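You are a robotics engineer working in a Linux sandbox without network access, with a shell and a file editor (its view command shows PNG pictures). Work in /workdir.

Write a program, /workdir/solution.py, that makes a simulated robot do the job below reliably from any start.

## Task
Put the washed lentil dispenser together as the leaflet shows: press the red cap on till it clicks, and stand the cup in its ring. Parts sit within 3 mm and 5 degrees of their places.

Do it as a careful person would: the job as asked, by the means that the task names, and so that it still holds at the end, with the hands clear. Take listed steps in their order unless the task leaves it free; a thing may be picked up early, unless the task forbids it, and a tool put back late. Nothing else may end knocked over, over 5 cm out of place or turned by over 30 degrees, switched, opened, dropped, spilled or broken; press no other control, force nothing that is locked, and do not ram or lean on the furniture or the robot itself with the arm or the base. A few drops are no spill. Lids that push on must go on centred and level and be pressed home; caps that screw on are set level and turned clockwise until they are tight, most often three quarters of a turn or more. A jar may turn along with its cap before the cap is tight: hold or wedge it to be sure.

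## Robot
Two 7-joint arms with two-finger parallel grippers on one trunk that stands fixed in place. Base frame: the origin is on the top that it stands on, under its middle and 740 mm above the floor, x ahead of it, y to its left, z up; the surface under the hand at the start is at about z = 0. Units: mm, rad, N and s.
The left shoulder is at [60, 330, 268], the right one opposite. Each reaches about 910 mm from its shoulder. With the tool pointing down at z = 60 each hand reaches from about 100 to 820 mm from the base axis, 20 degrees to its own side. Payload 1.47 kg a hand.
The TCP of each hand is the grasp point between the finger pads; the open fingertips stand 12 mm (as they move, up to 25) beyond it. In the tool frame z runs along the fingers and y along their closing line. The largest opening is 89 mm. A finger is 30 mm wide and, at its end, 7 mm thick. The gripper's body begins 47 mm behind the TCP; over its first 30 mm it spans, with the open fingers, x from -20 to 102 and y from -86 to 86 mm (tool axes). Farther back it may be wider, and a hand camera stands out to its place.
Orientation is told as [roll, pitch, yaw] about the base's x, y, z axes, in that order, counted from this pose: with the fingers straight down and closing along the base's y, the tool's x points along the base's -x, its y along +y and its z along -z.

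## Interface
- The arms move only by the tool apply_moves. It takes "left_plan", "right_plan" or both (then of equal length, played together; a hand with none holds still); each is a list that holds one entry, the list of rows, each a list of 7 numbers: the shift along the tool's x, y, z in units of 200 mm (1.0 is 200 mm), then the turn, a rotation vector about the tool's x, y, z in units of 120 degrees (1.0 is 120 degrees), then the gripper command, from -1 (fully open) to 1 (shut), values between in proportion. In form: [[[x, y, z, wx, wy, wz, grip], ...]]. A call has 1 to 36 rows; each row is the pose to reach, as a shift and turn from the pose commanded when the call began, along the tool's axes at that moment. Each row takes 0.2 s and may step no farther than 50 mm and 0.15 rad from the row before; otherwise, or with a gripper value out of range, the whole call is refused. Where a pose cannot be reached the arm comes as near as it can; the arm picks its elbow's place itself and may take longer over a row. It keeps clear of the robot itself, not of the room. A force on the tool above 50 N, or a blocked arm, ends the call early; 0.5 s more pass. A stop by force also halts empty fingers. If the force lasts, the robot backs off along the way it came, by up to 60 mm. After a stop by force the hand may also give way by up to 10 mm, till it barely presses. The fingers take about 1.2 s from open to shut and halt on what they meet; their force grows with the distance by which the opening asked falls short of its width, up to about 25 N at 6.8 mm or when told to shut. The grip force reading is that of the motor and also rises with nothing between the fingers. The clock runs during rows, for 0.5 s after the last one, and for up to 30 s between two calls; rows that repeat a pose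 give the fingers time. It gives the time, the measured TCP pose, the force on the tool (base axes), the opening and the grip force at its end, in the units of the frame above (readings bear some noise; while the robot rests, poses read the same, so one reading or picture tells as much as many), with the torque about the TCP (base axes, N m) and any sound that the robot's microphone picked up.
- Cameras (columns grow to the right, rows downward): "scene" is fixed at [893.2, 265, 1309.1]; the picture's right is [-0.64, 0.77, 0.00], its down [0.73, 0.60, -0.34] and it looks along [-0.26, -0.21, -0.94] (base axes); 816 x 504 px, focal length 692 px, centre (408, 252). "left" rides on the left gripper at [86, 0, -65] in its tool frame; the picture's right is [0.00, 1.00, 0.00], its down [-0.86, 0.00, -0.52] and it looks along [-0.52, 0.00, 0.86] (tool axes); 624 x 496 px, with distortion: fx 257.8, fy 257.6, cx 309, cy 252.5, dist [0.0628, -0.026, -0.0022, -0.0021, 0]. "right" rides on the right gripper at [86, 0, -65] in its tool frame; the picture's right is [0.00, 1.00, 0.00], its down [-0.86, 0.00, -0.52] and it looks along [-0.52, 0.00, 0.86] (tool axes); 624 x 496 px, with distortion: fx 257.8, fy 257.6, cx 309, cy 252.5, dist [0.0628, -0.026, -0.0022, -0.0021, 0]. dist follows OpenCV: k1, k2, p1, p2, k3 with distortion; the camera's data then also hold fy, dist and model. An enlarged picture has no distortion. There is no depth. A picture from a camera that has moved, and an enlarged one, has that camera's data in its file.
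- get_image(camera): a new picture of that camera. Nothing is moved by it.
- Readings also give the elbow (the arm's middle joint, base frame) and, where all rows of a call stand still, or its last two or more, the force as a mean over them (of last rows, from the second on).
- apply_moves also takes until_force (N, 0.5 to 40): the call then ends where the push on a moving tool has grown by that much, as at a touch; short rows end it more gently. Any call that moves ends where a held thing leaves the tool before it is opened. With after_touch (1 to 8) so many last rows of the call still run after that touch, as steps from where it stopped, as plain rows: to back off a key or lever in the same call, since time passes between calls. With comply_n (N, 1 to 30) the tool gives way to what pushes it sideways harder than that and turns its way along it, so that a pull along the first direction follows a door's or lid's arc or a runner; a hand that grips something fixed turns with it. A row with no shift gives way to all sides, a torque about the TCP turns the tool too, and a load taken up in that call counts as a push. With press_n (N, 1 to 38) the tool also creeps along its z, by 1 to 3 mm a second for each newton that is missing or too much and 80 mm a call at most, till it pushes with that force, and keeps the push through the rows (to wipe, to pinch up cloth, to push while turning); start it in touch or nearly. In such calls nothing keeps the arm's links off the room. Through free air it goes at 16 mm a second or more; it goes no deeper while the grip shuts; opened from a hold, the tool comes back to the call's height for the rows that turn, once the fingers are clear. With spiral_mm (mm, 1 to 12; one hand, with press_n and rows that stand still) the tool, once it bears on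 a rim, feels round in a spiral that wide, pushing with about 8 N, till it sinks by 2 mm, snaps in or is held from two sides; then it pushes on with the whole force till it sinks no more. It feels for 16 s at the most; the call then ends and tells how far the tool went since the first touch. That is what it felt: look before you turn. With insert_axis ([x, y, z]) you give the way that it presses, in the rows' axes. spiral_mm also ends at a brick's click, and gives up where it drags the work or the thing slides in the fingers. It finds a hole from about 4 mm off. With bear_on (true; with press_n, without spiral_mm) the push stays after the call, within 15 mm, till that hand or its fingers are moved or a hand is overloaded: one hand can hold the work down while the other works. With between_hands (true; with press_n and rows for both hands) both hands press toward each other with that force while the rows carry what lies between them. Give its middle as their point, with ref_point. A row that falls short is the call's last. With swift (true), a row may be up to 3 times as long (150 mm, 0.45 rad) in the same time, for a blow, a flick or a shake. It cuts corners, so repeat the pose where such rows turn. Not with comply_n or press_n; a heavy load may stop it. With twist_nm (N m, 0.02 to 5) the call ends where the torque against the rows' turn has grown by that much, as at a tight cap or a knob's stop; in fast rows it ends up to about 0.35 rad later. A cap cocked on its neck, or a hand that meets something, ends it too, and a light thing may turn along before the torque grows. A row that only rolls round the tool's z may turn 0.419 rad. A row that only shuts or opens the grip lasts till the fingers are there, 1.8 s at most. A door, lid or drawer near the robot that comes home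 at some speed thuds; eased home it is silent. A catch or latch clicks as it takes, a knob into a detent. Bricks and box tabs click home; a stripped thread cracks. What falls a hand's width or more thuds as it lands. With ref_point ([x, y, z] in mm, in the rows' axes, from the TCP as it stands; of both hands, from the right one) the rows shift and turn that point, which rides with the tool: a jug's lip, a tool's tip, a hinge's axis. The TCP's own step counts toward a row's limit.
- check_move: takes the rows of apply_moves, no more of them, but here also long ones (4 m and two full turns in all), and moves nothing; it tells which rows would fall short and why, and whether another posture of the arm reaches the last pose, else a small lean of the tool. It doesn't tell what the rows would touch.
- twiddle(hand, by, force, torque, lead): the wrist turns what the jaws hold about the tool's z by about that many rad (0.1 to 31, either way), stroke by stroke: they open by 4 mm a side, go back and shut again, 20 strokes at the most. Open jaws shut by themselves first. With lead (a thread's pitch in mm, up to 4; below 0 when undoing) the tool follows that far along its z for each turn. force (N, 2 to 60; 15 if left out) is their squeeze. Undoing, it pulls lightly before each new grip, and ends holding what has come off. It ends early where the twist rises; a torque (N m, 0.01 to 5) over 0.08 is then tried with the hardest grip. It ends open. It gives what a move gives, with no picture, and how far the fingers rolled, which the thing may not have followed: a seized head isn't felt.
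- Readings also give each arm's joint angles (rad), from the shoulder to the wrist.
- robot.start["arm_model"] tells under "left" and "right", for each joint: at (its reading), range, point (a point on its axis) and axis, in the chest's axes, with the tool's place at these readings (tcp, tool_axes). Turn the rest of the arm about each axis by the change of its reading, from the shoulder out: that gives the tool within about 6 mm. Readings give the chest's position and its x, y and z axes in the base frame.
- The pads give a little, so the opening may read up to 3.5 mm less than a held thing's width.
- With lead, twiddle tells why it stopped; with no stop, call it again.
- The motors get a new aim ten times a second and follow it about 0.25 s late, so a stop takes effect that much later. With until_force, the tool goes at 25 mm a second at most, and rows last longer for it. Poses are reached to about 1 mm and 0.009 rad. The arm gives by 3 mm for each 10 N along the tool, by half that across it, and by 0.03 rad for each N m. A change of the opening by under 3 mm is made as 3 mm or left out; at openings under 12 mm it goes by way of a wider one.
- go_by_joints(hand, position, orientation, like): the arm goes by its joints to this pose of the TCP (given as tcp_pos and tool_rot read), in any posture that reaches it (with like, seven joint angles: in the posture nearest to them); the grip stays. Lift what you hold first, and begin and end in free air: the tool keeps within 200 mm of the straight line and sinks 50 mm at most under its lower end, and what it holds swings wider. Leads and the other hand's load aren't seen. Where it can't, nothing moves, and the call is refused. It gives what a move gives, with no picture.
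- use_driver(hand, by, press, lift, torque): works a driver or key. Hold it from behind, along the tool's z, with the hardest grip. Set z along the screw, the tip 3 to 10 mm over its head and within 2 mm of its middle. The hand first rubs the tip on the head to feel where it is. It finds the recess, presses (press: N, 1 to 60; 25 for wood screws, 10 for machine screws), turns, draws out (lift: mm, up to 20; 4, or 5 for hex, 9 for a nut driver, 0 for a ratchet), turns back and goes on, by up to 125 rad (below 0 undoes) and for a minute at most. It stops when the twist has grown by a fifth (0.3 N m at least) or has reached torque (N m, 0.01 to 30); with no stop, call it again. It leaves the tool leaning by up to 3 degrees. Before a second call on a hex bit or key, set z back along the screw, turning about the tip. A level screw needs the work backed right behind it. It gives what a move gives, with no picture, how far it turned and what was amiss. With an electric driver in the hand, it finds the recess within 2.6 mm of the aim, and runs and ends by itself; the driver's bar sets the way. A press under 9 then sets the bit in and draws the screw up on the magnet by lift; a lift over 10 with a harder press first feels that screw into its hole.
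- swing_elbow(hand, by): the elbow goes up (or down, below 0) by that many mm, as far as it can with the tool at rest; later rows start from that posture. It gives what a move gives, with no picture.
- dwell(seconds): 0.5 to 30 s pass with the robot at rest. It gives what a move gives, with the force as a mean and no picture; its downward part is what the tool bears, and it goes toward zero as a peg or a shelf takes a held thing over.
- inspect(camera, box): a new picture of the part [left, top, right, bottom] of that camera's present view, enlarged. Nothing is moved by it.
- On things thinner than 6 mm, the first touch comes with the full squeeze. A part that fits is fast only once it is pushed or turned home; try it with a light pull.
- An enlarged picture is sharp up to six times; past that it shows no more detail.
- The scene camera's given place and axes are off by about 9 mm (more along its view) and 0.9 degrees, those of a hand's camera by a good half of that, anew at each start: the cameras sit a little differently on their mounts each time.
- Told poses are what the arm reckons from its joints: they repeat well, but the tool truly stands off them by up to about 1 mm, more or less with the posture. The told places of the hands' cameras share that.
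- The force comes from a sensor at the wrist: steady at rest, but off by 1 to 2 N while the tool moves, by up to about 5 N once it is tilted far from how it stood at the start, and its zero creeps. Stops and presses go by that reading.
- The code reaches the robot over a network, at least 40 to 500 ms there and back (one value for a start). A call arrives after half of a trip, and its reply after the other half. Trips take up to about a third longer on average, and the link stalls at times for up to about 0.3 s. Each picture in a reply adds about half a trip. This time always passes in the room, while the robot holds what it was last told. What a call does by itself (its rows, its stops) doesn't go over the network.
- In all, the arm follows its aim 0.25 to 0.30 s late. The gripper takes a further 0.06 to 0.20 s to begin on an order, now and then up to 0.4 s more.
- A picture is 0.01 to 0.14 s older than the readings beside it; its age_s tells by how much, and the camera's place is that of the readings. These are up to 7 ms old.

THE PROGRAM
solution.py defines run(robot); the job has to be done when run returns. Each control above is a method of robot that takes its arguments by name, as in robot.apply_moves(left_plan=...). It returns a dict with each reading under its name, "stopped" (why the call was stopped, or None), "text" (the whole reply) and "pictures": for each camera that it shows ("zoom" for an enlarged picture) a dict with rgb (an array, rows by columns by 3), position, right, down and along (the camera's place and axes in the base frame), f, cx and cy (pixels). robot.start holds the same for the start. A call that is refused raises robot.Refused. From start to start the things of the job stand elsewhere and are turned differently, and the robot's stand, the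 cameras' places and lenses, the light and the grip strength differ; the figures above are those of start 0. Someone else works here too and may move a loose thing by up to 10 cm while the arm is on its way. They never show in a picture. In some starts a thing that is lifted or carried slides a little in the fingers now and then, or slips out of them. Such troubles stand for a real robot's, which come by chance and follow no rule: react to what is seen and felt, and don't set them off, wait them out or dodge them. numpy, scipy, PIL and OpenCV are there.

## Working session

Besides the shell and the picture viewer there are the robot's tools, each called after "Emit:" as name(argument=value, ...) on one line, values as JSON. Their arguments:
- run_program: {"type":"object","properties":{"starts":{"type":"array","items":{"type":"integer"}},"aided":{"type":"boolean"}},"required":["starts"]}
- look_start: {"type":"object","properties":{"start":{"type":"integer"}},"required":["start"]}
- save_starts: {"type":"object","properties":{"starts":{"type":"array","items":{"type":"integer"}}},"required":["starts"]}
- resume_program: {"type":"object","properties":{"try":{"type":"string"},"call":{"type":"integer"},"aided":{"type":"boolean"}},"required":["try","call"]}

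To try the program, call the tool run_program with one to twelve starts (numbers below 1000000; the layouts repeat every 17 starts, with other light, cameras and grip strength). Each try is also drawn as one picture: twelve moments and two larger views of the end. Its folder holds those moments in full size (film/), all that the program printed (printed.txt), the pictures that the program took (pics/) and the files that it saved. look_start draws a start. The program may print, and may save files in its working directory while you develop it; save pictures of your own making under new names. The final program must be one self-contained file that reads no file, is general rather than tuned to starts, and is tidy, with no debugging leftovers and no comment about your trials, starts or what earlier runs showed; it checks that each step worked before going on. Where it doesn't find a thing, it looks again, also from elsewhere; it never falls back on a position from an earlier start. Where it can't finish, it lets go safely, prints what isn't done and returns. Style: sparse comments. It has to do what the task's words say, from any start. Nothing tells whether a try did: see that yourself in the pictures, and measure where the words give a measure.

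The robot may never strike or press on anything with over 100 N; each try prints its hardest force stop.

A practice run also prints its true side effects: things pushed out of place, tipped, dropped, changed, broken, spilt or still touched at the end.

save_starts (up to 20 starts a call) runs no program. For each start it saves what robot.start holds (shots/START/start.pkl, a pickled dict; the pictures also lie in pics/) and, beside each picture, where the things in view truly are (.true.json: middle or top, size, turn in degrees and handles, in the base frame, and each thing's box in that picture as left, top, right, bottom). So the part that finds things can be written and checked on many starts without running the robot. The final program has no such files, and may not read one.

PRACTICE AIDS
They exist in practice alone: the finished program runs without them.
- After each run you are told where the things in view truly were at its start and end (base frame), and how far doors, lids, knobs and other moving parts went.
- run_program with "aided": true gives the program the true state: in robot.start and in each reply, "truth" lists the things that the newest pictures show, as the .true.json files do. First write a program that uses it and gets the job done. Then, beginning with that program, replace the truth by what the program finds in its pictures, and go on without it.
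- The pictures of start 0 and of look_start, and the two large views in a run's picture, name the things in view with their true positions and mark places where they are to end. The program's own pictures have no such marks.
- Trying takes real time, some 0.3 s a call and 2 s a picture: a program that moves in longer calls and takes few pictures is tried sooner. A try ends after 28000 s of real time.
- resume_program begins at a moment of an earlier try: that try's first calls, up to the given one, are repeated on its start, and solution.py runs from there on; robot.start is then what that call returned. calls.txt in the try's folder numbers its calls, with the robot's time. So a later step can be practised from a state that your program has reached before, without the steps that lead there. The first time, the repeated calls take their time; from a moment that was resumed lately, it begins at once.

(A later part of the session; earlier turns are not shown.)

```bash
cd /workdir/dev; cat g_job.py
```

```text
# ---------------------------------------------------------------- the job

KNOB_FACE, CAP_FACE = at(22), turn(Z, 180) @ at(18)
Plan = namedtuple("Plan", "cost take down")
TRIALS = [(0, 0, 0), (0, 0, 3.5), (0, 0, -3.5), (1.2, 0, 0), (-1.2, 0, 0), (0, 1.2, 0), (0, -1.2, 0)]


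def aligned(name, T, reference):
    """The same pose of the part, counted so that it is turned least from the reference."""
    return min((T @ S for S in SEATS[name].turns), key=lambda one: apart(one, reference)[1])


def roll_of(name, T, seat):
    return np.degrees(rotvec((inv(seat) @ aligned(name, T, seat))[:3, :3])[0])


class Job:
    def __init__(self, robot):
        self.link, self.world = Link(robot), World()
        self.places, self.fitted = self.world.places, self.world.fitted
        self.arms = [Arm(self.link, self.world, side) for side in ("right", "left")]
        self.arms[0].other, self.arms[1].other = self.arms[::-1]
        self.eyes = Eyes(self.world, self.arms)
        self.grips = all_grips()
        self.surveyed, self.lost, self.fumbled = False, set(), False
        self.goes, self.fumbles, self.checks = Counter(), Counter(), Counter()

    def seat(self, name):
        return self.places[SEATS[name].mate] @ SEATS[name].T

    def takes(self, name):
        return [way._replace(cost=way.cost + self.fumbles[arm, name])
                for arm in self.arms for way in ways_to_take(arm, name, [self.places[name]], self.grips[name])]

    def fits(self, name, grips=None, arms=None):
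        """Ways to fit the part; the fingers keep well clear of the stand's shelf unless that has led nowhere."""
        ways, margin = [], 2.4 * (name in ("tray", "cup") and self.goes[len(self.fitted)] < 6)
        for arm in arms or self.arms:
            own = ways_to_fit(arm, name, self.seat(name), grips or self.grips[name], margin)
            if own and name == "cap":
                backings = ways_to_push(arm.other, self.places["axle"] @ KNOB_FACE)
                own = [way._replace(cost=with_backing(way, backings)[0]) for way in own]
            ways += [way._replace(cost=way.cost + 2 * self.fumbles[arm, name]) for way in own if way.cost < np.inf]
        return ways

    def via_table(self, name, takes, fits):
        """Ways to take the part and set it down where a grip that fits can take it, each with its cost in all."""
        def at_spots(spots, ways):
            return [way for arm in self.arms for way in ways_to_take(arm, name, spots, used(ways, arm, 9))]

        plans = []
        for _ in range(8 if takes and fits else 0):
            spots = free_places(self.world, name, 8)
            retakes = followed(at_spots(spots, fits), fits)
            for spot in spots:
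                retake = cheapest(way for way in retakes if any(np.allclose(spot @ S, way.part) for S in SEATS[name].turns))
                downs = at_spots([spot], takes) if retake else []
                take = cheapest(followed(takes, downs))
                if take:
                    down = cheapest(way for way in downs if way.arm is take.arm and way.grip is take.grip)
                    plans.append(Plan(take.cost + retake.cost, take, down))
            if len(plans) > 3:
                break
        return plans

    def plan(self, name):
        """A way to take the part, and a way to set it down for another grip if it can't go straight to its seat."""
        takes, fits = self.takes(name), self.fits(name)
        if not takes or not fits:
            return None
        plans = [Plan(way.cost, way, None) for way in followed(takes, fits)]
        at_best = cheapest(takes).cost + min(way.cost + way.grip.cost for way in fits) + 2.5
        if not plans or cheapest(plans).cost > at_best:
            plans += self.via_table(name, takes, fits)
        return cheapest(plans) or Plan(np.inf, cheapest(takes), None)

    def make_room(self, name):
        """Picks up the loose part that keeps this one from being taken or fitted."""
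        def distance(other):
            return min(norm((self.places[other] - self.places[hemmed])[:2, 3]) for hemmed in (name, "stand"))

        for other in sorted(set(self.undone()[1:]) & set(self.places), key=distance)[:3]:
            way, place = cheapest(self.takes(other)), self.places.pop(other)
            helps = way and self.takes(name) and self.fits(name)
            self.places[other] = place
            if helps:
                return self.take(other, way)
        raise Missing(name, "lies so that no grip takes it to its seat")

    def grasp(self, name, arm, grip, part, posture):
        arm.grip(grip.opening)
        arm.travel(posture)
        views = []
        for back in (85, 35):
            part = self.eyes.watch(arm, name, part, views)
            arm.glide(part @ grip.T @ at(z=-back))
        part = self.eyes.watch(arm, name, part, views)
        arm.settle(part @ grip.T @ at(z=-35))
        arm.way_out = [arm.T]
        arm.move(part @ grip.T, 3, until_force=6)
        if not near(arm.T, part @ grip.T, 3, 2):
            self.fumbles[arm, name] += 1
            raise Setback(f"the fingers met something on their way to the {name}")
        self.eyes.watch(arm, name, part, views)
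        arm.grip(0)
        if arm.gap < 1 or abs(arm.gap - grip.width) > 5:
            if arm.gap > grip.width:
                self.eyes.note_rest(name)
            arm.grip(grip.opening)
            raise Missing(name)
        arm.held, arm.hold, arm.pinch = name, inv(arm.T) @ self.places.pop(name), grip
        arm.way_out, arm.settled_hold, arm.clarity = [], arm.hold, 1.0

    def take(self, name, way):
        arm = way.arm
        arm.other.park()
        self.grasp(name, arm, way.grip, way.part, way.postures[0])
        arm.glide(at(z=20) @ arm.T, 4)
        arm.glide(at(z=120) @ arm.T, 20)
        self.eyes.see_held(arm)

    def let_go(self, arm):
        arm.relax()
        self.places[arm.held] = arm.T @ arm.hold
        arm.held, arm.way_out = None, []
        arm.grip(arm.pinch.opening)
        arm.glide(arm.T @ at(z=-25), 5)
        arm.glide(arm.T @ at(z=-60), 20)

    def set_down(self, way):
        arm, name = way.arm, way.arm.held
        arm.other.park()
        arm.travel(way.postures[-1])
        if not self.fumbled:
            self.eyes.see_held(arm)
        goal = way.part @ inv(arm.hold)
        arm.glide(at(z=70 if self.fumbled else 30) @ goal)
        arm.rest = arm.force
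        arm.move(at(z=-2) @ goal, 3, until_force=4)
        if self.fumbled or not near(arm.T, goal, 4, 2):
            self.lost.add(name)
        self.fumbled = False
        self.let_go(arm)
        arm.rise()

    def put_away(self, arm):
        """Sets the held part down wherever there is room: upright if it can, or else as it is held."""
        for attitude in [None] * 6 + [arm.T @ arm.hold] * 6:
            way = cheapest(ways_to_take(arm, arm.held, free_places(self.world, arm.held, 12, attitude), [arm.grip_now]))
            if way:
                self.fumbled |= attitude is not None
                return self.set_down(way)
        raise Setback(f"there is no room to set the {arm.held} down")

    def line_up(self, arm, place):
        """Brings the held part to this place, counted from its seat, by sight, and gives the seat."""
        for _ in range(3):
            seat = self.eyes.see_seat(arm)
            there = near(arm.T @ arm.hold, seat @ place, 1, 0.7)
            arm.settle(seat @ place @ inv(arm.hold))
            if there:
                break
        return seat

    def push_home(self, arm, seat, axis, step=1.5, **options):
        """Pushes the held part along the axis as far as its seat; tells how far short it stays."""
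        def short():
            return (seat - arm.T @ arm.hold)[:3, 3] @ axis

        for _ in range(2):
            if short() > 1.5 and (arm.rest - arm.force) @ axis < 3:
                arm.move(pose((short() + 1) * axis) @ arm.T, step, **{"until_force": 5, **options})
        return short()

    def lower(self, arm, seat):
        """A part that is hard to see in the hand is also let go a little short, to be looked at and put right."""
        return self.push_home(arm, seat, -Z, 2.5, until_force=4) < (7 if arm.pinch.blind or arm.held == "cup" else 2.5)

    def slide_tray(self, arm, seat):
        """Weaves the tray down between the rails and slides it to its stop."""
        arm.hold = arm.hold @ inv(TIPPED)
        drop, shares = (arm.T @ arm.hold - seat)[2, 3] - 3, np.arange(1, 37) / 36
        arm.nudge(np.outer(1.6 * np.sin(8 * np.pi * shares), seat[:3, 0]) - np.outer(drop * shares, Z), until_force=10)
        if self.push_home(arm, seat @ at(y=-9), seat[:3, 1], 4, until_force=8, comply_n=3) > 10:
            raise Fumbled("the tray does not go in")
        self.push_home(arm, seat @ at(y=3), seat[:3, 1], 2, until_force=5)
        arm.relax()
        arm.move(at(z=-2.5) @ arm.T, 1.5, until_force=4)
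        return True

    def thread_axle(self, arm, seat):
        """The collar enters only when centred and barely pressed, so the last stretch is made weaving."""
        axis = -seat[:3, 0]
        if self.push_home(arm, seat @ at(6), axis, 2, until_force=4) > 2:
            return False
        phases = np.arange(1, 13) * np.pi / 6
        weave = np.c_[-phases / 6, np.sin(phases), 1.5 * np.sin(2 * phases)] @ seat[:3, :3].T
        for _ in range(12):
            if (arm.T @ arm.hold - seat)[:3, 3] @ axis > 1.8 or (arm.rest - arm.force) @ axis > 4:
                break
            arm.nudge(weave)
        arm.relax()
        self.square_wheel(arm, seat)
        return True

    def square_wheel(self, arm, seat):
        """The wheel has play on the axle; rocking the knob leaves both of them straight."""
        roll = roll_of("axle", arm.T @ arm.hold, seat)
        rolls = np.r_[np.linspace(0, 5 - roll, 5), np.linspace(5, -5, 6) - roll, np.linspace(-5, 0, 3) - roll]
        axle = arm.T @ arm.hold
        arm.play([axle @ turn(X, degrees) @ inv(arm.hold) for degrees in rolls])

    def set_finger(self, way, name, face):
        """Sets the hand's shut fingers on an end face of the axle or cap."""
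        arm = way.arm
        arm.grip(0)
        arm.travel(way.postures[0])
        self.places[name] = self.eyes.see(arm, name, self.places[name], 2, 0.5)
        arm.glide(finger_on(self.places[name] @ face @ at(18), way.part))
        arm.way_out, arm.rest = [arm.T], arm.force
        arm.settle(finger_on(self.places[name] @ face @ at(4), way.part))
        arm.glide(finger_on(self.places[name] @ face @ at(1), way.part), 1)

    def back_knob(self, way):
        """Sets the other hand on the knob, clear of this way, so that the axle can't slide out."""
        backing = with_backing(way, ways_to_push(way.arm.other, self.places["axle"] @ KNOB_FACE))[1]
        if not backing:
            raise Setback("no hand can back the knob")
        way.arm.park()
        self.set_finger(backing, "axle", KNOB_FACE)
        return backing

    def squeeze(self, arm, axis, force):
        """Both hands work toward that force between them and keep their lines; tells whether it clicked."""
        hands = {arm: axis, arm.other: -axis}
        lines = {hand: hand.T for hand in hands}
        for _ in range(30):
            push, backing = ((hand.rest - hand.force) @ inward for hand, inward in hands.items())
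            missing = force - (push + backing) / 2
            if abs(missing) < 1.2 or (force and (abs(push - backing) > 7 or (arm.T - lines[arm])[:3, 3] @ axis > 14)):
                break
            step = np.clip(0.45 * missing, -2.5, 1.3)
            forced_back = (arm.other.T - lines[arm.other])[:3, 3] @ axis
            shift = np.clip(0.25 * (backing - push) - 0.7 * max(0, forced_back - 1.5), -1.3, 1.3)
            advances = {arm: step + shift, arm.other: step * (push > 1.5) - shift}
            plans = {}
            for hand, inward in hands.items():
                depth = (hand.T - lines[hand])[:3, 3] @ inward + advances[hand]
                plans[f"{hand.side}_plan"] = hand.rows([pose(depth * inward) @ lines[hand]] * 3)
            reply = self.link.call("apply_moves", **plans)
            log("sq", *[(hand.T - lines[hand])[:3, 3] @ np.array([axis, np.cross(Z, axis), Z]).T for hand in hands], *["%.1f" % ((hand.rest - hand.force) @ inward) for hand, inward in hands.items()])
            if reply["stopped"] or (force and self.link.clicked):
                break

    def start_cap(self, arm, seat):
        """Slips the cap over the pin and pushes as hard as the grip allows."""
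        axis, self.link.clicked = seat[:3, 0], False
        for depth in (-9, -6):
            arm.move(pose(((seat @ at(depth) - arm.T @ arm.hold)[:3, 3] @ axis) * axis) @ arm.T, 1.5)
            log("poke", depth, (inv(seat) @ arm.T @ arm.hold)[:3, 3], (arm.rest - arm.force) @ axis)
            if (arm.rest - arm.force) @ axis > 1.5:
                return False
        self.squeeze(arm, axis, 6)
        entered = (inv(seat) @ arm.T @ arm.hold)[0, 3] > -6
        for force in (16, 0)[not entered or self.link.clicked:]:
            self.squeeze(arm, axis, force)
        return entered

    def click_cap(self, arm, backing):
        """The cap would slide in a grip, so it is pressed on its end face."""
        push = with_backing(backing, ways_to_push(arm, self.places["cap"] @ CAP_FACE))[1]
        if not push:
            raise Setback("no hand can press the cap")
        arm.rise()
        self.set_finger(push, "cap", CAP_FACE)
        for force in (35, 0):
            self.squeeze(arm, self.seat("cap")[:3, 0], force)
        self.withdraw()
        if not self.link.clicked:
            raise Setback("the cap did not click")
        self.places["cap"] = self.seat("cap")

    def insert(self, way):
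        """From the line-up place into the seat, with new tries a little to each side; then lets go and looks."""
        arm, name = way.arm, way.arm.held
        enter = {"tray": self.slide_tray, "axle": self.thread_axle, "cap": self.start_cap}.get(name, self.lower)
        for a, b, roll in TRIALS:
            change = at(0, b, a + 0.5) if name in ("axle", "cap") else at(a, b, 0)
            if name == "axle":
                change = change @ turn(X, roll + roll_of("wheel", self.places["wheel"], self.seat("wheel")))
            seat = self.line_up(arm, pose(way.offsets[-1]) @ change @ way.part)
            arm.way_out.append(arm.T)
            arm.rest = arm.force
            if enter(arm, seat):
                break
            log("blocked", name, (inv(seat) @ arm.T @ arm.hold)[:3, 3])
            arm.glide(arm.way_out.pop(), 5)
        else:
            raise Fumbled(f"the {name} does not go in")
        log("entered", name, (inv(seat) @ arm.T @ arm.hold)[:3, 3])
        self.let_go(arm)

    def centre(self, name, goal):
        """Shifts a part within its play by just as much as it was seen to be off; gives the arm that did it."""
        way, part = cheapest(self.fits(name)), self.places[name]
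        if not way:
            raise Setback(f"no grip fits the {name} where it is")
        arm, S = way.arm, way.part
        arm.other.park()
        self.grasp(name, arm, way.grip, aligned(name, part, self.seat(name) @ S), way.postures[-1])
        arm.hold = inv(arm.T) @ part
        arm.glide(at(z=3) @ arm.T, 1.5)
        arm.settle(at(z=3) @ goal @ inv(arm.hold))
        arm.rest = arm.force
        self.lower(arm, goal)
        self.let_go(arm)
        return arm

    def confirm(self, arm, name):
        """Looks whether the part sits in its place, and counts it as fitted if so."""
        arm.rise()
        views = self.eyes.look_over(arm, name)
        seat = self.seat(name) if name == "lid" else self.eyes.see_mate(arm, name, views)
        self.places[SEATS[name].mate] = seat @ inv(SEATS[name].T)
        T = self.places[name] = aligned(name, self.eyes.see(arm, name, self.places[name], (3, 3, 1.2), 3, views), seat)
        log("confirm", name, _d(LEVEL, inv(seat) @ T), 'axis', _v(apply(inv(self.seat("housing")), T[:3, 3])[:2]))
        shift, off_axis = (inv(seat) @ T)[:3, 3], (T - self.seat("housing"))[:2, 3]
        turned = angle(T[:3, 0], seat[:3, 0]) if name in ("wheel", "axle", "cap") else apart(T, seat)[1]
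        self.checks[name] += 1
        if name in ("lid", "cup") and self.checks[name] < 4 and near(T, seat, 5, 7) and norm(off_axis) > 1.8:
            return self.confirm(self.centre(name, pose((*(T[:2, 3] - off_axis), seat[2, 3]), seat[:3, :3])), name)
        if norm(shift) > 2.8 or turned > 4 or (name == "axle" and shift[0] > 1.8):
            raise Setback(f"the {name} is not home")
        self.fitted.append(name)

    def install(self, way):
        arm, name = way.arm, way.arm.held
        backing = self.back_knob(way) if name == "cap" else arm.other.park()
        arm.travel(way.postures[0])
        self.eyes.see_held(arm)
        self.eyes.see_stand(arm)
        for offset in way.offsets:
            arm.way_out.append(arm.T)
            gently = {} if offset is way.offsets[0] else {"until_force": 8}
            arm.glide(self.seat(name) @ pose(offset) @ way.part @ inv(arm.hold), 12, **gently)
            if offset is way.offsets[-2]:
                self.eyes.see_seat(arm)
        self.insert(way)
        if name == "cap" and not self.link.clicked:
            self.click_cap(arm, backing)
        self.confirm(arm, name)

    def reseat(self, name):
        """Takes a part that sits badly where it is, and puts it in anew."""
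        way = cheapest(self.fits(name))
        if not way:
            raise Setback(f"no grip fits the {name} where it is")
        way.arm.other.park()
        if name == "cap":
            self.click_cap(way.arm, self.back_knob(way))
        else:
            part = aligned(name, self.places[name], self.seat(name) @ way.part)
            self.grasp(name, way.arm, way.grip, part, way.postures[-1])
            way.arm.glide(pose(self.seat(name)[:3, :3] @ way.offsets[-1]) @ way.arm.T, 4)
            self.insert(way)
        self.confirm(way.arm, name)

    def advance(self, name):
        """One go at the part, from wherever it is now."""
        holder = next((arm for arm in self.arms if arm.held), None)
        if holder and (self.fumbled or holder.held != name):
            return self.put_away(holder)
        if not holder:
            if name not in self.places:
                raise Missing(name, "has not been seen")
            if near(aligned(name, self.places[name], self.seat(name)), self.seat(name), 25, 15):
                return self.reseat(name)
            plan = self.plan(name)
            if not plan:
                return self.make_room(name)
            self.take(name, plan.take)
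            if plan.down:
                return self.set_down(plan.down)
            holder = plan.take.arm
        way = cheapest(self.fits(name, [holder.grip_now], [holder]))
        return self.install(way) if way else self.put_away(holder)

    def withdraw(self):
        """Takes both hands out into the open; a part that has left the fingers is to be looked for below them."""
        for arm in self.arms:
            if arm.held and self.link.call("dwell", seconds=1.5) and arm.gap < 1:
                place = arm.T @ arm.hold
                self.places[arm.held] = at(z=KINDS[arm.held].height - apply(place, SHAPES[arm.held].centre)[2]) @ place
                self.lost.add(arm.held)
                self.fumbled, arm.held = False, None
            while arm.way_out:
                arm.move(arm.way_out.pop(), 6, until_force=12)
            arm.rise()

    def review(self):
        for name in self.eyes.review():
            self.fitted.remove(name)
            self.lost.add(name)

    def find_lost(self):
        if self.lost & {"stand", *self.fitted}:
            self.eyes.search("stand")
            self.lost -= {"stand", *self.fitted}
            self.review()
        for name in sorted(self.lost):
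            self.eyes.search(name)
            self.lost.remove(name)

    def undone(self):
        return [name for name in SEATS if name not in self.fitted]

    def take_note(self, setback):
        if isinstance(setback, Missing):
            self.lost.add(setback.name)
        for arm in self.arms:
            if arm.held and isinstance(setback, Fumbled):
                self.fumbled = True
                self.fumbles[arm, arm.held] += 1
                self.lost.add("stand")

    def work(self):
        """Goes from step to step until all is done, or until one step has been begun too often."""
        while self.goes[len(self.fitted)] < 14:
            self.goes[len(self.fitted)] += 1
            try:
                self.withdraw()
                if not self.surveyed:
                    self.eyes.survey()
                    self.surveyed = True
                self.find_lost()
                if self.undone():
                    self.advance(self.undone()[0])
                else:
                    self.review()
                    if not self.undone():
                        return
            except Setback as setback:
                print(f"Setback: {setback}.")
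                self.take_note(setback)

    def stand_down(self):
        """Sets down what is still held and takes the hands clear."""
        for arm in self.arms * 2:
            try:
                self.withdraw()
                if arm.held:
                    self.fumbled = True
                    self.put_away(arm)
                arm.park()
            except Setback as setback:
                print(f"Setback: {setback}.")


def run(robot):
    job = Job(robot)
    job.work()
    job.stand_down()
    print(f"Not fitted: {', '.join(job.undone())}." if job.undone() else "The dispenser is put together.")
```

```bash
cd /workdir/dev; cat a_geom.py b_models.py
```

```text
"""Assembles the lentil dispenser: parts are found by matching edge models to hand-camera pictures."""
from collections import Counter, namedtuple
from functools import cache
from contextlib import suppress
from itertools import product

import cv2
import numpy as np
from scipy.ndimage import median_filter
from scipy.optimize import least_squares
from scipy.sparse.csgraph import dijkstra
from scipy.spatial import ConvexHull
from scipy.spatial.transform import Rotation

# ---------------------------------------------------------------- geometry

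X, Y, Z = np.eye(3)
DOWN = np.diag([-1.0, 1.0, -1.0, 1.0])
RNG = np.random.default_rng(1)


class Setback(Exception):
    """A step did not go as planned."""


class Fumbled(Setback):
    """The part in the hand has to be set down and taken anew."""


class NoWay(Fumbled):
    """An arm cannot go where it is wanted."""


class Missing(Setback):
    """A thing is not where it was thought to be."""

    def __init__(self, name, how="is not where it should be"):
        super().__init__(f"the {name} {how}")
        self.name = name


def norm(v):
    return np.linalg.norm(v, axis=-1)


def unit(v):
    v = np.asarray(v, float)
    return v / (norm(v)[..., None] + 1e-12)


def pose(p=(0, 0, 0), R=np.eye(3)):
    T = np.eye(4)
    T[:3, 3], T[:3, :3] = p, R
    return T


def at(x=0.0, y=0.0, z=0.0):
    return pose((x, y, z))


def rot(w):
    return cv2.Rodrigues(np.asarray(w, float))[0]


def turn(axis, degrees):
    return pose(R=rot(unit(axis) * np.radians(degrees)))


def rotvec(R):
    return Rotation.from_matrix(R).as_rotvec()


def inv(T):
    return np.linalg.inv(T)


def apply(T, points):
    points = np.asarray(points, float)
    if points.ndim == 1:
        return T[..., :3, :3] @ points + T[..., :3, 3]
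    return points @ np.swapaxes(T[..., :3, :3], -1, -2) + T[..., None, :3, 3]


def nudged(T, step):
    """T after a shift and a turn about its own origin, both along the outer axes."""
    return pose(T[:3, 3] + step[:3], rot(step[3:]) @ T[:3, :3])


def difference(A, B):
    return np.r_[B[:3, 3] - A[:3, 3], rotvec(B[:3, :3] @ A[:3, :3].T)]


def apart(A, B):
    """Distance in mm and angle in degrees between two poses."""
    step = difference(A, B)
    return norm(step[:3]), np.degrees(norm(step[3:]))


def near(A, B, mm, degrees):
    distance, angle = apart(A, B)
    return distance <= mm and angle <= degrees


def between(A, B, mm, radians=0.1):
    """Poses from A (left out) to B in steps no larger than the given ones."""
    step = difference(A, B)
    count = int(max(1, np.ceil(norm(step[:3]) / mm - 1e-6), np.ceil(norm(step[3:]) / radians)))
    return [nudged(A, step * k / count) for k in range(1, count + 1)]


def heading(v):
    return np.degrees(np.arctan2(v[1], v[0]))


def angle(a, b):
    return np.degrees(np.arccos(np.clip(unit(a) @ unit(b), -1, 1)))


def spins(axis, count):
    return [turn(axis, 360 * k / count) for k in range(count)]


# ---------------------------------------------------------------- shapes

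def rect(x0, x1, y0, y1, z):
    return np.array([(x0, y0, z), (x1, y0, z), (x1, y1, z), (x0, y1, z)], float)


def square(a, b, z):
    return rect(-a, a, -b, b, z)


def circle(centre, axis, radius, count):
    u = unit(np.cross(axis, (0.3, 0.5, 0.8)))
    turns = np.arange(count)[:, None] * 2 * np.pi / count
    return np.asarray(centre) + radius * (u * np.cos(turns) + np.cross(axis, u) * np.sin(turns))


class Shape:
    """Edge samples to match in pictures, and convex solids that hide them and can be hit."""

    def __init__(self, pitch=3.0, clear=False):
        self.pitch, self.clear = pitch, clear
        self.samples = np.zeros((0, 7))
        self.corners = np.zeros((0, 3))
        self.solids, self.bounds = [], []

    def line(self, a, b, radius=0.0):
        a, b = np.asarray(a, float), np.asarray(b, float)
        count = max(2, round(norm(b - a) / self.pitch))
        points = np.linspace(a, b, count + 2)[1:-1]
        self.samples = np.r_[self.samples, np.c_[points, [[*unit(b - a), radius]] * count]]

    def loop(self, *outlines):
        for corners in outlines:
            for k in range(len(corners)):
                self.line(corners[k - 1], corners[k])

    def rounded(self, corners, radius):
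        for k, side in product(range(len(corners)), (-1, 1)):
            self.line(corners[k - 1], corners[k], side * radius)

    def join(self, A, B):
        for a, b in zip(A, B):
            self.line(a, b)

    def ring(self, centre, axis, radius):
        points = circle(centre, axis, radius, max(10, round(6.3 * radius / self.pitch)))
        along = unit(np.cross(axis, points - centre))
        self.samples = np.r_[self.samples, np.c_[points, along, np.zeros(len(points))]]

    def solid(self, *outlines):
        points = np.concatenate(outlines)
        self.solids.append(np.unique(ConvexHull(points).equations.round(4), axis=0))
        self.bounds.append((points.min(0), points.max(0)))
        self.corners = np.r_[self.corners, points]
        self.low, self.high = self.corners.min(0), self.corners.max(0)
        self.centre = (self.low + self.high) / 2
        self.radius = norm(self.corners - self.centre).max()

    def block(self, x0, x1, y0, y1, z0, z1):
        self.solid(rect(x0, x1, y0, y1, z0), rect(x0, x1, y0, y1, z1))

    def box(self, x0, x1, y0, y1, z0, z1):
        low, high = rect(x0, x1, y0, y1, z0), rect(x0, x1, y0, y1, z1)
        self.loop(low, high)
        self.join(low, high)
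        self.solid(low, high)

    def walls(self, *outlines):
        for k in range(len(outlines[0])):
            self.solid(*[corners[[k - 1, k]] for corners in outlines])

    def rod(self, a, b, radius, ends=(0, 0)):
        """A cylinder from a to b with chamfered ends."""
        axis = unit(np.subtract(b, a))
        start, stop = a + axis * ends[0], b - axis * ends[1]
        self.line(start, stop, radius)
        self.line(start, stop, -radius)
        rims = {(*start, radius), (*stop, radius), (*a, radius - ends[0]), (*b, radius - ends[1])}
        for rim in sorted(rims):
            self.ring(rim[:3], axis, rim[3])
        self.solid(*[circle(rim[:3], axis, rim[3], 14) for rim in rims])

    def outline(self, eye, every=1):
        """Edge points, their directions and their visibility, as seen from one or many eyes."""
        points, along, r = np.split(self.samples[::every], [3, 6], axis=1)
        out = eye[..., None, :] - points
        out = out - along * (out * along).sum(-1, keepdims=True)
        share = np.minimum(np.abs(r) / norm(out)[..., None], 0.99)
        points = points + r * np.cross(along, unit(out)) * np.sqrt(1 - share ** 2) + np.abs(r) * share * unit(out)
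        return points, along, ~self.hides(points, eye)

    def hides(self, points, eye, grown=-0.3):
        hidden = np.zeros(points.shape[:-1], bool)
        for planes in [] if self.clear else self.solids:
            height = points @ planes[:, :3].T + planes[:, 3] - grown
            slope = (eye[..., None, :] - points) @ planes[:, :3].T + 1e-9
            crossing = -height / slope
            hidden |= np.where(slope < 0, crossing, 0).max(-1).clip(0) < np.where(slope > 0, crossing, 1).min(-1)
        return hidden

    def beyond(self, points):
        """Distance from the box round the whole shape."""
        return norm(points - points.clip(self.low, self.high))

    def distance(self, points):
        least = np.inf
        for planes, (low, high) in zip(self.solids, self.bounds):
            height = (points @ planes[:, :3].T + planes[:, 3]).max(-1)
            outside = norm(points - points.clip(low, high))
            least = np.minimum(least, np.where(outside > 0, np.maximum(outside, height), height))
        return least


def stand_shape():
    s = Shape(4)
    s.rounded(square(66.5, 89, 3.5), 3.5)
    s.rounded(square(66.5, 89, 9.5), 3.5)
    s.solid(square(68, 90.5, 0), square(70, 92.5, 3.5), square(70, 92.5, 9.5), square(68, 90.5, 13))
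    shelf = [rect(-36, 36, -37.4, 80.7, z) for z in (97.4, 102.6)]
    hole = [rect(-23.7, 23.7, -22, 27.4, z) for z in (97.4, 102.6)]
    s.loop(*shelf, *hole)
    s.walls(*shelf, *hole)
    s.box(-19.5, 19.5, 62, 80.3, 13, 97.4)
    for k in (-1, 1):
        rail = [np.array([(47 * k, -66, z), (47 * k, 46.8, z), (41.8 * k, 46.8, z), (41.8 * k, -50, z)])
                for z in (13, 20.5)]
        s.loop(rail[1])
        s.solid(*rail)
    s.box(-41.8, 41.8, 43.5, 46.8, 13, 20.5)
    return s


def tray_shape():
    s = Shape()
    s.rounded(rect(-39.5, 39.5, -46.6, 50.5, 9.7), 0.9)
    s.rounded(rect(-39.7, 39.7, -46.7, 50.7, 1), 0.9)
    s.walls(*[rect(-39.5 - e, 39.5 + e, -46.6 - e, 50.5 + e, z) for e in (-1, 1) for z in (0, 10)])
    s.block(-40.5, 40.5, -47.5, 51.5, 0, 2)
    s.ring((0, 11.5, 7), Z, 30.7)
    s.ring((0, 11.5, 7), Z, 28.3)
    s.box(-15.7, 15.7, -51.7, -48.8, 0.5, 21.3)
    return s


def housing_shape():
    s = Shape()
    low, high, inner = square(27, 35, 14), square(27, 35, 80), square(23.6, 31.6, 80)
    s.loop(low, high, inner)
    s.join(low, high)
    s.walls(low, high, inner, square(23.7, 31.7, 14))
    spigot = [square(16.6, 16.6, 0), square(23.3, 23.3, 9), square(23.3, 23.3, 14)]
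    s.loop(*spigot[:2])
    s.solid(*spigot)
    for k in (-1, 1):
        s.ring((27 * k, 0, 48.2), X, 5.3)
    return s


def wheel_shape():
    s = Shape(2)
    s.rod(-23 * X, 23 * X, 6.9)
    for k in (-1, 1):
        s.loop(square(3.9, 3.9, 23 * k)[:, ::-1])
        s.box(-18.5, 18.5, -1.3, 1.3, 7 * k, 28 * k)
        s.box(-18.5, 18.5, 7 * k, 28 * k, -1.3, 1.3)
    return s


def axle_shape():
    s = Shape(2)
    s.rod(0 * X, 22 * X, 19, (2, 2))
    s.rod(-3 * X, 0 * X, 5)
    shaft = [square(a, a, x)[:, ::-1] for a, x in ((3.6, -3), (3.6, -50.5), (2.4, -55.4))]
    s.join(*shaft[:2])
    s.join(*shaft[1:])
    s.solid(*shaft)
    s.rod(-66.4 * X, -55.4 * X, 2.8, (1, 0))
    return s


def cap_shape():
    s = Shape(1.2)
    s.rod(-18 * X, 0 * X, 11, (2, 0))
    s.ring(0 * X, X, 3)
    return s


def hopper_shape():
    s = Shape(clear=True)
    levels = [square(30.2, 38.5, 0), square(30.2, 38.5, 10.5), square(41.9, 41.9, 37), square(41.9, 41.9, 92)]
    inner = square(39.3, 39.3, 92)
    s.loop(levels[0], levels[3], inner, square(23.5, 31.6, 10.5))
    s.join(*levels[2:])
    s.join(*levels[1:3])
    s.walls(*levels[2:], inner, square(39.3, 39.3, 37))
    s.solid(*levels[:3])
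    return s


def sieve_shape():
    s = Shape()
    flange, inner = [square(44, 44, z) for z in (18, 21)], square(35.2, 35.2, 21)
    s.loop(*flange, inner, square(37.5, 37.5, 0))
    s.walls(*flange, inner, square(35.2, 35.2, 18))
    s.walls(*[square(a, a, z) for a in (35.2, 37.5) for z in (0, 18)])
    for x in np.linspace(-26.4, 26.4, 7):
        for k in (-1, 1):
            s.line((x + 2 * k, -35, 3), (x + 2 * k, 35, 3))
    s.block(-35, 35, -35, 35, 0, 3)
    return s


def lid_shape():
    s = Shape()
    s.rounded(square(43.6, 43.6, 7.4), 1.4)
    s.rounded(square(43.6, 43.6, 8.6), 1.4)
    s.solid(square(44.3, 44.3, 6), square(45, 45, 8), square(44.3, 44.3, 10))
    s.block(-34, 34, -34, 34, 0, 6)
    s.pitch = 1.5
    s.rod(10 * Z, 30 * Z, 12, (0, 2))
    return s


def cup_shape():
    s = Shape(2.5)
    s.rod(0 * Z, 50 * Z, 25)
    s.ring(50 * Z, Z, 21.9)
    s.box(-2.2, 2.2, -75, -25, 28, 49)
    return s


def board_shape():
    s = Shape(8)
    s.loop(square(135, 140, 8.7))
    s.block(-135, 135, -140, 140, 0, 9)
    return s


def leaflet_shape():
    s = Shape(10)
    face = np.array([(-210, -96, 2), (210, -96, 2), (210, 46, 264), (-210, 46, 264)])
    s.loop(face)
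    s.solid(face, face + 4 * Y)
    s.solid(face, square(210, 97, 0))
    return s


def basket_shape():
    s = Shape(8)
    for (a, b), k in product(((110, 145), (104, 139)), (-1, 1)):
        s.line((k * a, -115, 89), (k * a, 115, 89))
        s.line((-80, k * b, 89), (80, k * b, 89))
    s.walls(*[square(a, b, z) for a, b in ((110, 145), (104, 139)) for z in (0, 90)])
    s.block(-104, 104, -139, 139, 0, 85)
    return s


def blocks_shape(*blocks):
    s = Shape()
    for block in blocks:
        s.block(*block)
    return s


SHAPES = {
    "stand": stand_shape(), "tray": tray_shape(), "housing": housing_shape(), "wheel": wheel_shape(),
    "axle": axle_shape(), "cap": cap_shape(), "hopper": hopper_shape(), "sieve": sieve_shape(),
    "lid": lid_shape(), "cup": cup_shape(), "leaflet": leaflet_shape(), "basket": basket_shape(),
    "left board": board_shape(), "right board": board_shape(),
    "wheel rest": blocks_shape((19, 24, -13, 13, -31, 0), (-24, -19, -13, 13, -31, 0)),
    "axle rest": blocks_shape((2, 20, -22, 22, -19, -11), (-45, -35, -9, 9, -19, 2)),
    "cap rest": blocks_shape((-17, -1, -16.5, 16.5, -11, -3.3)),
    "room": blocks_shape((-400, 450, 640, 900, 0, 600), (90, 330, 555, 900, 0, 450), (-200, 40, -70, 70, 0, 900),
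                         (-400, 900, -1200, -820, 0, 600)),
    "unseen": blocks_shape((100, 800, -800, 640, 0, 115), (110, 200, -260, 260, 0, 270)),
}

# How a thing is searched for: its colour, the width and height of that patch, how far the patch may lie from its
# middle, its usual and its upset attitudes, the yaws that look different, and its tilt on a board's edge.
Kind = namedtuple("Kind", "colour patch height span usual upset yaws tip sure", defaults=[0.42])
LEVEL, OVER = np.eye(4), turn(X, 180)
KINDS = {
    "stand": Kind("green", 170, 13, 70, [LEVEL], [], 360, 0),
    "leaflet": Kind("white", 300, 130, 110, [turn(Z, 50)], [], 80, 0),
    "basket": Kind("green", 130, 60, 110, [LEVEL], [], 180, 0),
    "sieve": Kind("orange", 85, 22, 24, [LEVEL], [OVER, turn(X, 95), turn(Y, 95)], 180, 8),
    "wheel": Kind("orange", 45, 38, 15, [turn(X, a) for a in range(-30, 60, 15)], [turn(Y, 90)], 180, 0),
    "cup": Kind("blue", 55, 35, 42, [LEVEL], [turn(Y, 90), turn(Y, -90), turn(X, -90), turn(X, 40), OVER], 360, 15),
    "cap": Kind("red", 20, 18, 10, [LEVEL], [turn(Y, 90), turn(Y, -90)], 360, 0),
    "tray": Kind("black", 90, 14, 26, [LEVEL], [], 360, 6),
    "lid": Kind("white", 90, 15, 30, [LEVEL], [turn(X, 155), turn(X + Y, 160)], 90, 8),
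    "housing": Kind("white", 75, 70, 42, [LEVEL], [turn(X, 90), turn(Y, 90), OVER], 180, 8, 0.47),
    "axle": Kind("black", 30, 30, 44, [LEVEL, turn(Y, -14)], [turn(Y, 90)], 360, 0),
    "hopper": Kind("clear", 85, 75, 40, [LEVEL], [turn(X, 90), turn(Y, 90), OVER], 180, 11, 0.33),
    "left board": Kind("grey", 270, 9, 70, [LEVEL], [], 180, 0, 0.3),
    "right board": Kind("grey", 270, 9, 70, [LEVEL], [], 180, 0, 0.3),
}

# Each part, in the leaflet's order: what it sits on, where, and the turns that leave it the same.
Seat = namedtuple("Seat", "mate T turns")
SEATS = {
    "tray": Seat("stand", at(0, -8.5, 14), [LEVEL]),
    "housing": Seat("stand", at(0, 2.7, 89), spins(Z, 2)),
    "wheel": Seat("housing", at(z=48), [a @ b for a, b in product(spins(X, 4), spins(Z, 2))]),
    "axle": Seat("housing", at(27.3, 0, 48), spins(X, 4)),
    "cap": Seat("housing", at(-28, 0, 48), spins(X, 24)),
    "hopper": Seat("housing", at(z=70), spins(Z, 2)),
    "sieve": Seat("hopper", at(z=74), spins(Z, 2)),
    "lid": Seat("sieve", at(z=15), spins(Z, 4)),
    "cup": Seat("stand", at(0, 3, 18), [LEVEL]),
}

# The tray swivels in the grip, so it is led in with its far end tipped down on the base.
TIPPED = at(0, -50, 18) @ turn(X, -5) @ at(0, 50, -18)

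# Ways in: the part's offsets from its seat, ending where it is lined up and about to enter.
WAYS_IN = {
    "tray": [[(0, -run, 130), (0, -run, 14)] for run in (110, 95)]
    + [[(x, y, 130), (x, y, 22), (0, y, 22)] for x in (-90, 90) for y in (-60, -25)],
    "housing": [[(0, 0, 65), (0, 0, 20)]],
    "wheel": [[(0, 0, 95), (0, 0, 63)]],
    "axle": [[(76, 0, 60), (76, 0, 0)]],
    "cap": [[(-22, 0, 60), (-22, 0, 0)]],
    "hopper": [[(0, 0, 55), (0, 0, 16)]],
    "sieve": [[(0, 0, 65), (0, 0, 25)]],
    "lid": [[(0, 0, 60), (0, 0, 14)]],
    "cup": [[(x, y, 130), (x, y, 14), (0, 0, 14)] for x, y in ((90, 0), (-90, 0), (75, -35), (-75, -35))],
}
```

```bash
cd /workdir/dev; cat c_view.py c_vision.py
```

```text
# ---------------------------------------------------------------- pictures

def camera_pose(picture):
    axes = np.array([picture["right"], picture["down"], picture["along"]], float).T
    return pose(picture["position"], rot(rotvec(axes)))


def behind(balls, points, eye):
    """Which of the points the balls hide from the eye."""
    to_balls = balls[:, :3] - eye
    edge = np.sqrt(np.maximum(norm(to_balls) ** 2 - (balls[:, 3] + 1.2) ** 2, 0))
    return ((unit(points - eye) @ to_balls.T > edge) & (norm(points - eye)[..., None] > edge)).any(-1)


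class View:
    """A pinhole picture and the place of its camera."""

    def __init__(self, picture, correction, hand):
        self.told = camera_pose(picture)
        self.T = self.told @ correction
        self.f, self.middle = picture["f"], np.array([picture["cx"], picture["cy"]])
        self.rgb = np.asarray(picture["rgb"], np.float32)[..., :3] / 255
        self.smooth = cv2.GaussianBlur(np.sqrt(self.rgb), (0, 0), 0.8)
        self.size = np.array(self.rgb.shape[1::-1])
        self.hand = hand

    @property
    def eye(self):
        return self.T[:3, 3]

    def project(self, points):
        local = (points - self.eye) @ self.T[:3, :3]
        return self.f * local[..., :2] / np.maximum(local[..., 2:], 1) + self.middle

    def scale(self, points):
        """Pixels per mm."""
        return self.f / np.maximum((points - self.eye) @ self.T[:3, 2], 1)

    def on_level(self, pixels, z):
        rays = np.insert((pixels - self.middle) / self.f, 2, 1, axis=-1) @ self.T[:3, :3].T
        return self.eye + rays * (z - self.eye[2]) / np.minimum(rays[..., 2:], -1e-3)

    def shows(self, points):
        pixels = self.project(points)
        inside = ((pixels > 2) & (pixels < self.size - 3)).all(-1)
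        return inside & ~behind(self.hand, points, self.eye)

    def edges(self, points, along, reach):
        """The three clearest edges across each point: offsets in mm, weights, and the way an offset is measured."""
        pixels, scale = self.project(points), self.scale(points)
        tangent = self.project(points + 0.1 * along) - pixels
        usable = norm(tangent) > 0.02 * scale
        tangent = unit(tangent)
        normal = tangent[:, ::-1] * (1, -1)
        stride = max(0.6, np.median(scale) * reach / 40)
        count = int(reach * np.median(scale) / stride) + 3
        steps = stride * np.arange(-count, count + 1)
        profile = 0
        for slide in np.linspace(-1, 1, 5) * np.clip(np.median(scale), 1.5, 5):
            spots = np.float32(pixels[:, None] + normal[:, None] * steps[:, None] + tangent[:, None] * slide)
            profile = profile + cv2.remap(self.smooth, spots, None, cv2.INTER_LINEAR, borderMode=cv2.BORDER_REPLICATE)
        slope = norm(profile[:, 2:] - profile[:, :-2]) / 10
        before, here, after = slope[:, :-2], slope[:, 1:-1], slope[:, 2:]
        peaks = np.where((here > before) & (here >= after), here, 0)
        offsets = steps[2:-2] + 0.5 * stride * (before - after) / np.minimum(before - 2 * here + after, -1e-9)
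        peaks = np.clip(peaks - 1.5 * np.percentile(slope, 30, axis=1, keepdims=True) - 0.001, 0, None)
        weights = peaks / (peaks + 0.006) * usable[:, None]
        best = np.argsort(-weights / (1 + (steps[2:-2] / steps[-1]) ** 2), axis=1)[:, :3]
        lean = (normal * (pixels - self.middle)).sum(1) / self.f
        return (np.take_along_axis(offsets, best, 1) / scale[:, None], np.take_along_axis(weights, best, 1),
                np.c_[normal, -lean] @ self.T[:3, :3].T)

    def edge_maps(self, point, radius, step):
        """Edge strength round a point for each of eight directions, spread by the search step."""
        scale = self.scale(point)
        shrink = min(1.0, 3 / (step * scale))
        middle, half = self.project(point), 1.2 * radius * scale
        low = np.clip(middle - half, 0, self.size - 12).astype(int)
        high = np.clip(middle + half, low + 12, self.size).astype(int)
        crop = self.smooth[low[1]:high[1], low[0]:high[0]]
        crop = cv2.resize(crop, None, fx=shrink, fy=shrink, interpolation=cv2.INTER_AREA)
        gx, gy = (cv2.Sobel(crop, -1, k, 1 - k) / 8 for k in (1, 0))
        xx, yy, xy = (cv2.blur((a * b).sum(-1), (3, 3)) for a, b in ((gx, gx), (gy, gy), (gx, gy)))
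        strength, direction = np.sqrt(np.hypot(xx - yy, 2 * xy)), np.arctan2(2 * xy, xx - yy) / 2
        strength = strength / (strength + 0.012)
        maps = []
        for k in range(8):
            fitting = np.float32(strength * np.cos(direction - k * np.pi / 8) ** 16)
            fitting = np.clip(fitting - 0.7 * cv2.GaussianBlur(fitting, (0, 0), 5), 0, None)
            maps.append(cv2.GaussianBlur(cv2.dilate(fitting, np.ones((3, 3))), (0, 0), 0.4 * step * scale * shrink))
        return np.array(maps), low, shrink

    def paint(self, colour):
        """How much each pixel looks like the colour; the table's wood sets the shade and the colour cast."""
        logs = np.log(cv2.GaussianBlur(self.rgb, (0, 0), 1.2) + 0.02)
        tones = np.stack([logs[..., 0] - logs[..., 1], logs[..., 2] - logs[..., 1], logs[..., 1]])
        wood = (np.abs(tones[0] - tones[1] - 0.65) < 0.3) & (tones[2] > np.median(tones[2]) - 0.3)
        cast = np.median(tones[:, wood if wood.mean() > 0.05 else ~wood], axis=1) - (0.22, -0.44, 0)
        red, blue, light = tones - np.clip(cast, (-0.08, -0.08, -3), 0.08)[:, None, None]
        plain = ramp(np.abs(red), 0.3, 0.2) * ramp(np.abs(blue + 0.08), 0.27, 0.17)
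        if colour == "clear":
            teal = np.float32(-0.85 * red - 0.52 * blue - 0.04) * ramp(logs[..., 0], -0.04, -0.1)
            ground = np.where((light > -0.8) & (np.abs(teal) < 0.12), teal, 0)
            coarse = cv2.resize(ground, None, fx=0.125, fy=0.125, interpolation=cv2.INTER_AREA)
            teal = teal - cv2.resize(median_filter(coarse, 21), tuple(self.size))
            return ramp(teal, 0.015, 0.05) * ramp(teal, 0.22, 0.15) * ramp(light, -0.8, -0.5)
        if colour == "white":
            ground = cv2.morphologyEx(np.float32(light), cv2.MORPH_OPEN, np.ones((15, 15)))
            return plain * np.maximum(ramp(light, 0.05, 0.3), ramp(light - ground, 0.15, 0.4) * ramp(light, -0.4, -0.1))
        return {
            "green": ramp(red, -0.12, -0.25) * ramp(blue, 0.15, 0.05),
            "blue": ramp(blue, 0.1, 0.25) * ramp(red, 0, -0.1),
            "orange": ramp(red, 0.35, 0.48) * ramp(blue + 0.5 * red, -0.05, -0.2),
            "red": ramp(red, 0.45, 0.65) * ramp(blue + 0.5 * red, -0.05, 0.1),
            "black": plain * ramp(light, -0.6, -0.95),
            "grey": ramp(red - blue, 0.25, 0.15) * ramp(red, -0.25, -0.15) * ramp(light, -0.8, -0.5),
        }[colour]


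def ramp(value, low, high):
    return np.clip((value - low) / (high - low), 0, 1)


def lookup(image, pixels):
    columns, rows = np.moveaxis(np.clip(pixels + 0.5, 0, np.array(image.shape[::-1]) - 1).astype(int), -1, 0)
    return image[rows, columns]


# ---------------------------------------------------------------- finding things

Match = namedtuple("Match", "T quality seen information")


def best(matches):
    return max(matches, key=lambda match: match.quality)


def edge_rows(name, T, views, covers, reach):
    """Edges near the model's visible ones, and how a small move of the model shifts it across them."""
    rows, shape = [], SHAPES[name]
    for view in views:
        points, along, visible = shape.outline(apply(inv(T), view.eye))
        points, along = apply(T, points), along @ T[:3, :3].T
        visible &= view.shows(points)
        for other, place in covers.items():
            if other != name:
                visible &= ~SHAPES[other].hides(apply(inv(place), points), apply(inv(place), view.eye), 0.3)
        if visible.sum() > 5:
            points = points[visible]
            offsets, weights, across = view.edges(points, along[visible], reach)
            rows.append((offsets, weights, np.c_[across, np.cross(points - T[:3, 3], across)], 1 / view.scale(points)))
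    return [np.concatenate(column) for column in zip(*rows)]


def fit(name, guess, views, covers, mm=3.0, degrees=4.0, axes=np.eye(3)):
    """The pose near the guess at which the model's edges lie best on those in the views."""
    spread = np.r_[np.ones(3) * mm, np.radians(np.ones(3) * degrees)]
    frame = np.kron(np.eye(2), axes)
    prior = frame @ np.diag(spread ** -2) @ frame.T
    wide = np.clip(1.5 * spread[:3].max() + spread[3:].max() * SHAPES[name].radius, 2.5, 25)
    T = guess
    for reach, starts in ((wide, 30), (max(2.5, wide / 3), 12), (2.0, 1)):
        rows = edge_rows(name, T, views, covers, reach)
        if not rows:
            return Match(guess, 0.0, 0, prior)
        offsets, weights, J, pixel = rows
        home, trust = difference(T, guess), np.minimum(1, 0.5 / pixel)
        steps = (RNG.normal(size=(starts, 6)) * spread * 0.7 * reach / wide) @ frame.T
        steps[0] = 0
        for width in np.geomspace(reach / 4, max(0.3, reach / 12), 8):
            misses = offsets - (steps @ J.T)[..., None]
            likely = weights * np.exp(-0.5 * (misses / np.maximum(width, 0.7 * pixel)[:, None]) ** 2)
            shares = likely / (likely.sum(-1, keepdims=True) + 0.15) * weights * trust[:, None]
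            information = (J.T * shares.sum(-1)[:, None]) @ J
            pull = (shares * misses).sum(-1) @ J + (home - steps) @ prior
            steps = steps + np.linalg.solve(information + prior, pull[..., None])[..., 0]
        support = likely.max(-1) @ trust
        k = np.argmax(0.3 * support - 0.5 * (((steps - home) @ prior) * (steps - home)).sum(1))
        T = nudged(T, steps[k])
    return Match(T, support[k] / trust.sum(), len(J) / len(SHAPES[name].samples), information[k])


def sweep(name, poses, spot, span, views, count=5):
    """The best few of these poses, each tried at all places round the spot."""
    shape = SHAPES[name]
    step = np.clip(shape.radius / 20, 1.2, 7)
    grid = np.arange(-span, span + step / 2, step)
    shifts = np.array([(x, y, 0) for x, y in product(grid, grid) if np.hypot(x, y) <= span])
    poses = at(*spot[:2]) @ poses
    middle = apply(poses, shape.centre).mean(0)
    scores = np.zeros((len(poses), len(shifts)), np.float32)
    for view in views:
        maps, corner, shrink = view.edge_maps(middle, shape.radius + span, step)
        points, along, visible = shape.outline(apply(inv(poses), view.eye), len(shape.samples) // 130 + 1)
        points, along = apply(poses, points), along @ np.swapaxes(poses[:, :3, :3], 1, 2)
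        pixels = view.project(points)
        tangent = view.project(points + 0.1 * along) - pixels
        bins = np.round(np.arctan2(tangent[..., 0], -tangent[..., 1]) * 8 / np.pi).astype(int) % 8
        moves = np.round((view.project(middle + shifts) - view.project(middle)) * shrink).astype(int)
        rim = np.abs(moves).max() + 1
        maps = np.pad(maps, ((0, 0), (2 * rim, 2 * rim), (2 * rim, 2 * rim)))
        _, height, width = maps.shape
        cells = np.clip((pixels - corner + 0.5) * shrink + 2 * rim, rim, (width - rim, height - rim)).astype(int)
        index = (bins * height + cells[..., 1]) * width + cells[..., 0]
        for k in range(len(poses)):
            scores[k] += maps.ravel()[index[k, visible[k], None] + moves @ (1, width)].mean(0)
    found = []
    for k in np.argsort(-scores.max(1))[:60]:
        T = pose(shifts[scores[k].argmax()]) @ poses[k]
        if len(found) < count and not any(near(T, other, 3 * step, 14) for other in found):
            found.append(T)
    return found


def resting_poses(name, upset=False):
    """Poses round the origin in which the thing can lie, level or tipped on a board's edge."""
    shape, kind = SHAPES[name], KINDS[name]
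    attitudes = kind.upset if upset else kind.usual
    yaw_step = np.clip(350 / shape.radius, 2, 12)
    poses = []
    for attitude in attitudes:
        yaws = np.arange(0, 360 if upset else kind.yaws, yaw_step)
        for tip in [np.eye(4)] + [turn(rot(Z * k * np.pi / 2) @ X, kind.tip) for k in range(4 if kind.tip else 0)]:
            T = tip @ attitude @ pose(-shape.centre)
            T = at(z=5 * (name in SEATS) - apply(T, shape.corners)[:, 2].min()) @ T
            poses += [turn(Z, yaw) @ T for yaw in yaws]
    return np.array(poses)


def colour_spots(name, views, places, count=3):
    """Free places on the table where the wide views show a patch of the thing's colour and size."""
    kind = KINDS[name]
    spots = np.stack(np.meshgrid(np.arange(60, 900, 4.0), np.arange(-800, 800, 4.0), [kind.height]), -1)[:, :, 0]
    total, seen = np.zeros((2, *spots.shape[:2]), np.float32)
    vivid = kind.colour in ("red", "orange", "blue")
    others = {other: place for other, place in places.items() if other in KINDS and other != name
              and "board" not in other + name and (not vivid or other == "leaflet" or KINDS[other].colour == kind.colour)}
    for view in views:
        shown = view.shows(spots)
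        for other, place in others.items():
            outline = cv2.convexHull(np.int32(view.project(apply(place, SHAPES[other].corners)).clip(-5000, 5000)))
            shown &= lookup(cv2.fillConvexPoly(np.zeros(view.size[::-1]), outline, 1), view.project(spots)) == 0
        total += lookup(view.paint(kind.colour), view.project(spots)) * shown
        seen += shown
    patch, size = np.where(seen > 0, total / np.maximum(seen, 1), 1), kind.patch / 8
    ground = cv2.morphologyEx(cv2.dilate(patch, np.ones((3, 3))), cv2.MORPH_OPEN, np.ones((int(size) * 2 + 21,) * 2))
    patch = (patch - ground).clip(0) * (seen > 0) * (spots[..., 0] < 780)
    patch = cv2.GaussianBlur(patch, (0, 0), 0.6 * size) - 0.9 * cv2.GaussianBlur(patch, (0, 0), 1.6 * size)
    found = []
    while len(found) < count and patch.max() > 0.02:
        found.append(spots.reshape(-1, 3)[patch.argmax()])
        patch[norm(spots - found[-1]) < 0.8 * kind.patch + 15] = 0
    return found


def best_match(name, spot, views, covers, upset=False):
    """The best pose of the thing round the spot, whichever way it is turned."""
    loose = name in SEATS
    slack = (max(4, SHAPES[name].radius / 15), 6) if loose else ((8, 8, 3), (0.3, 0.3, 2))
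    matches = []
    for T in sweep(name, resting_poses(name, upset), spot, KINDS[name].span, views):
        match = fit(name, T, views, covers, *slack)
        sunk = loose and apply(match.T, SHAPES[name].corners)[:, 2].min() < -4.5
        matches.append(match._replace(quality=match.quality * (1 - 0.15 * upset - 0.3 * sunk)))
    return best(matches)


def mount_correction(views, matches):
    """The camera's offset from its told place, such that all views put the thing in one place on the table."""
    posture_noise = np.diag([0.1] * 3 + [2e-6] * 3)
    roots = [np.linalg.cholesky(inv(inv(m.information + 1e-3 * np.eye(6)) + posture_noise)).T for m in matches]
    seen = [inv(view.T) @ match.T for view, match in zip(views, matches)]

    def misses(x):
        correction, T = nudged(LEVEL, x[:6]), nudged(matches[0].T, x[6:])
        rows = [root @ difference(view.told @ correction @ S, T) for view, S, root in zip(views, seen, roots)]
        return np.concatenate(rows + [x[:6] / (4, 4, 8, 0.01, 0.01, 0.01), T[2, [0, 1, 3]] / (0.003, 0.003, 0.7)])

    x = least_squares(misses, np.zeros(12), x_scale=[1, 1, 1, 0.003, 0.003, 0.003] * 2).x
    return nudged(LEVEL, x[:6]), nudged(matches[0].T, x[6:])
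```

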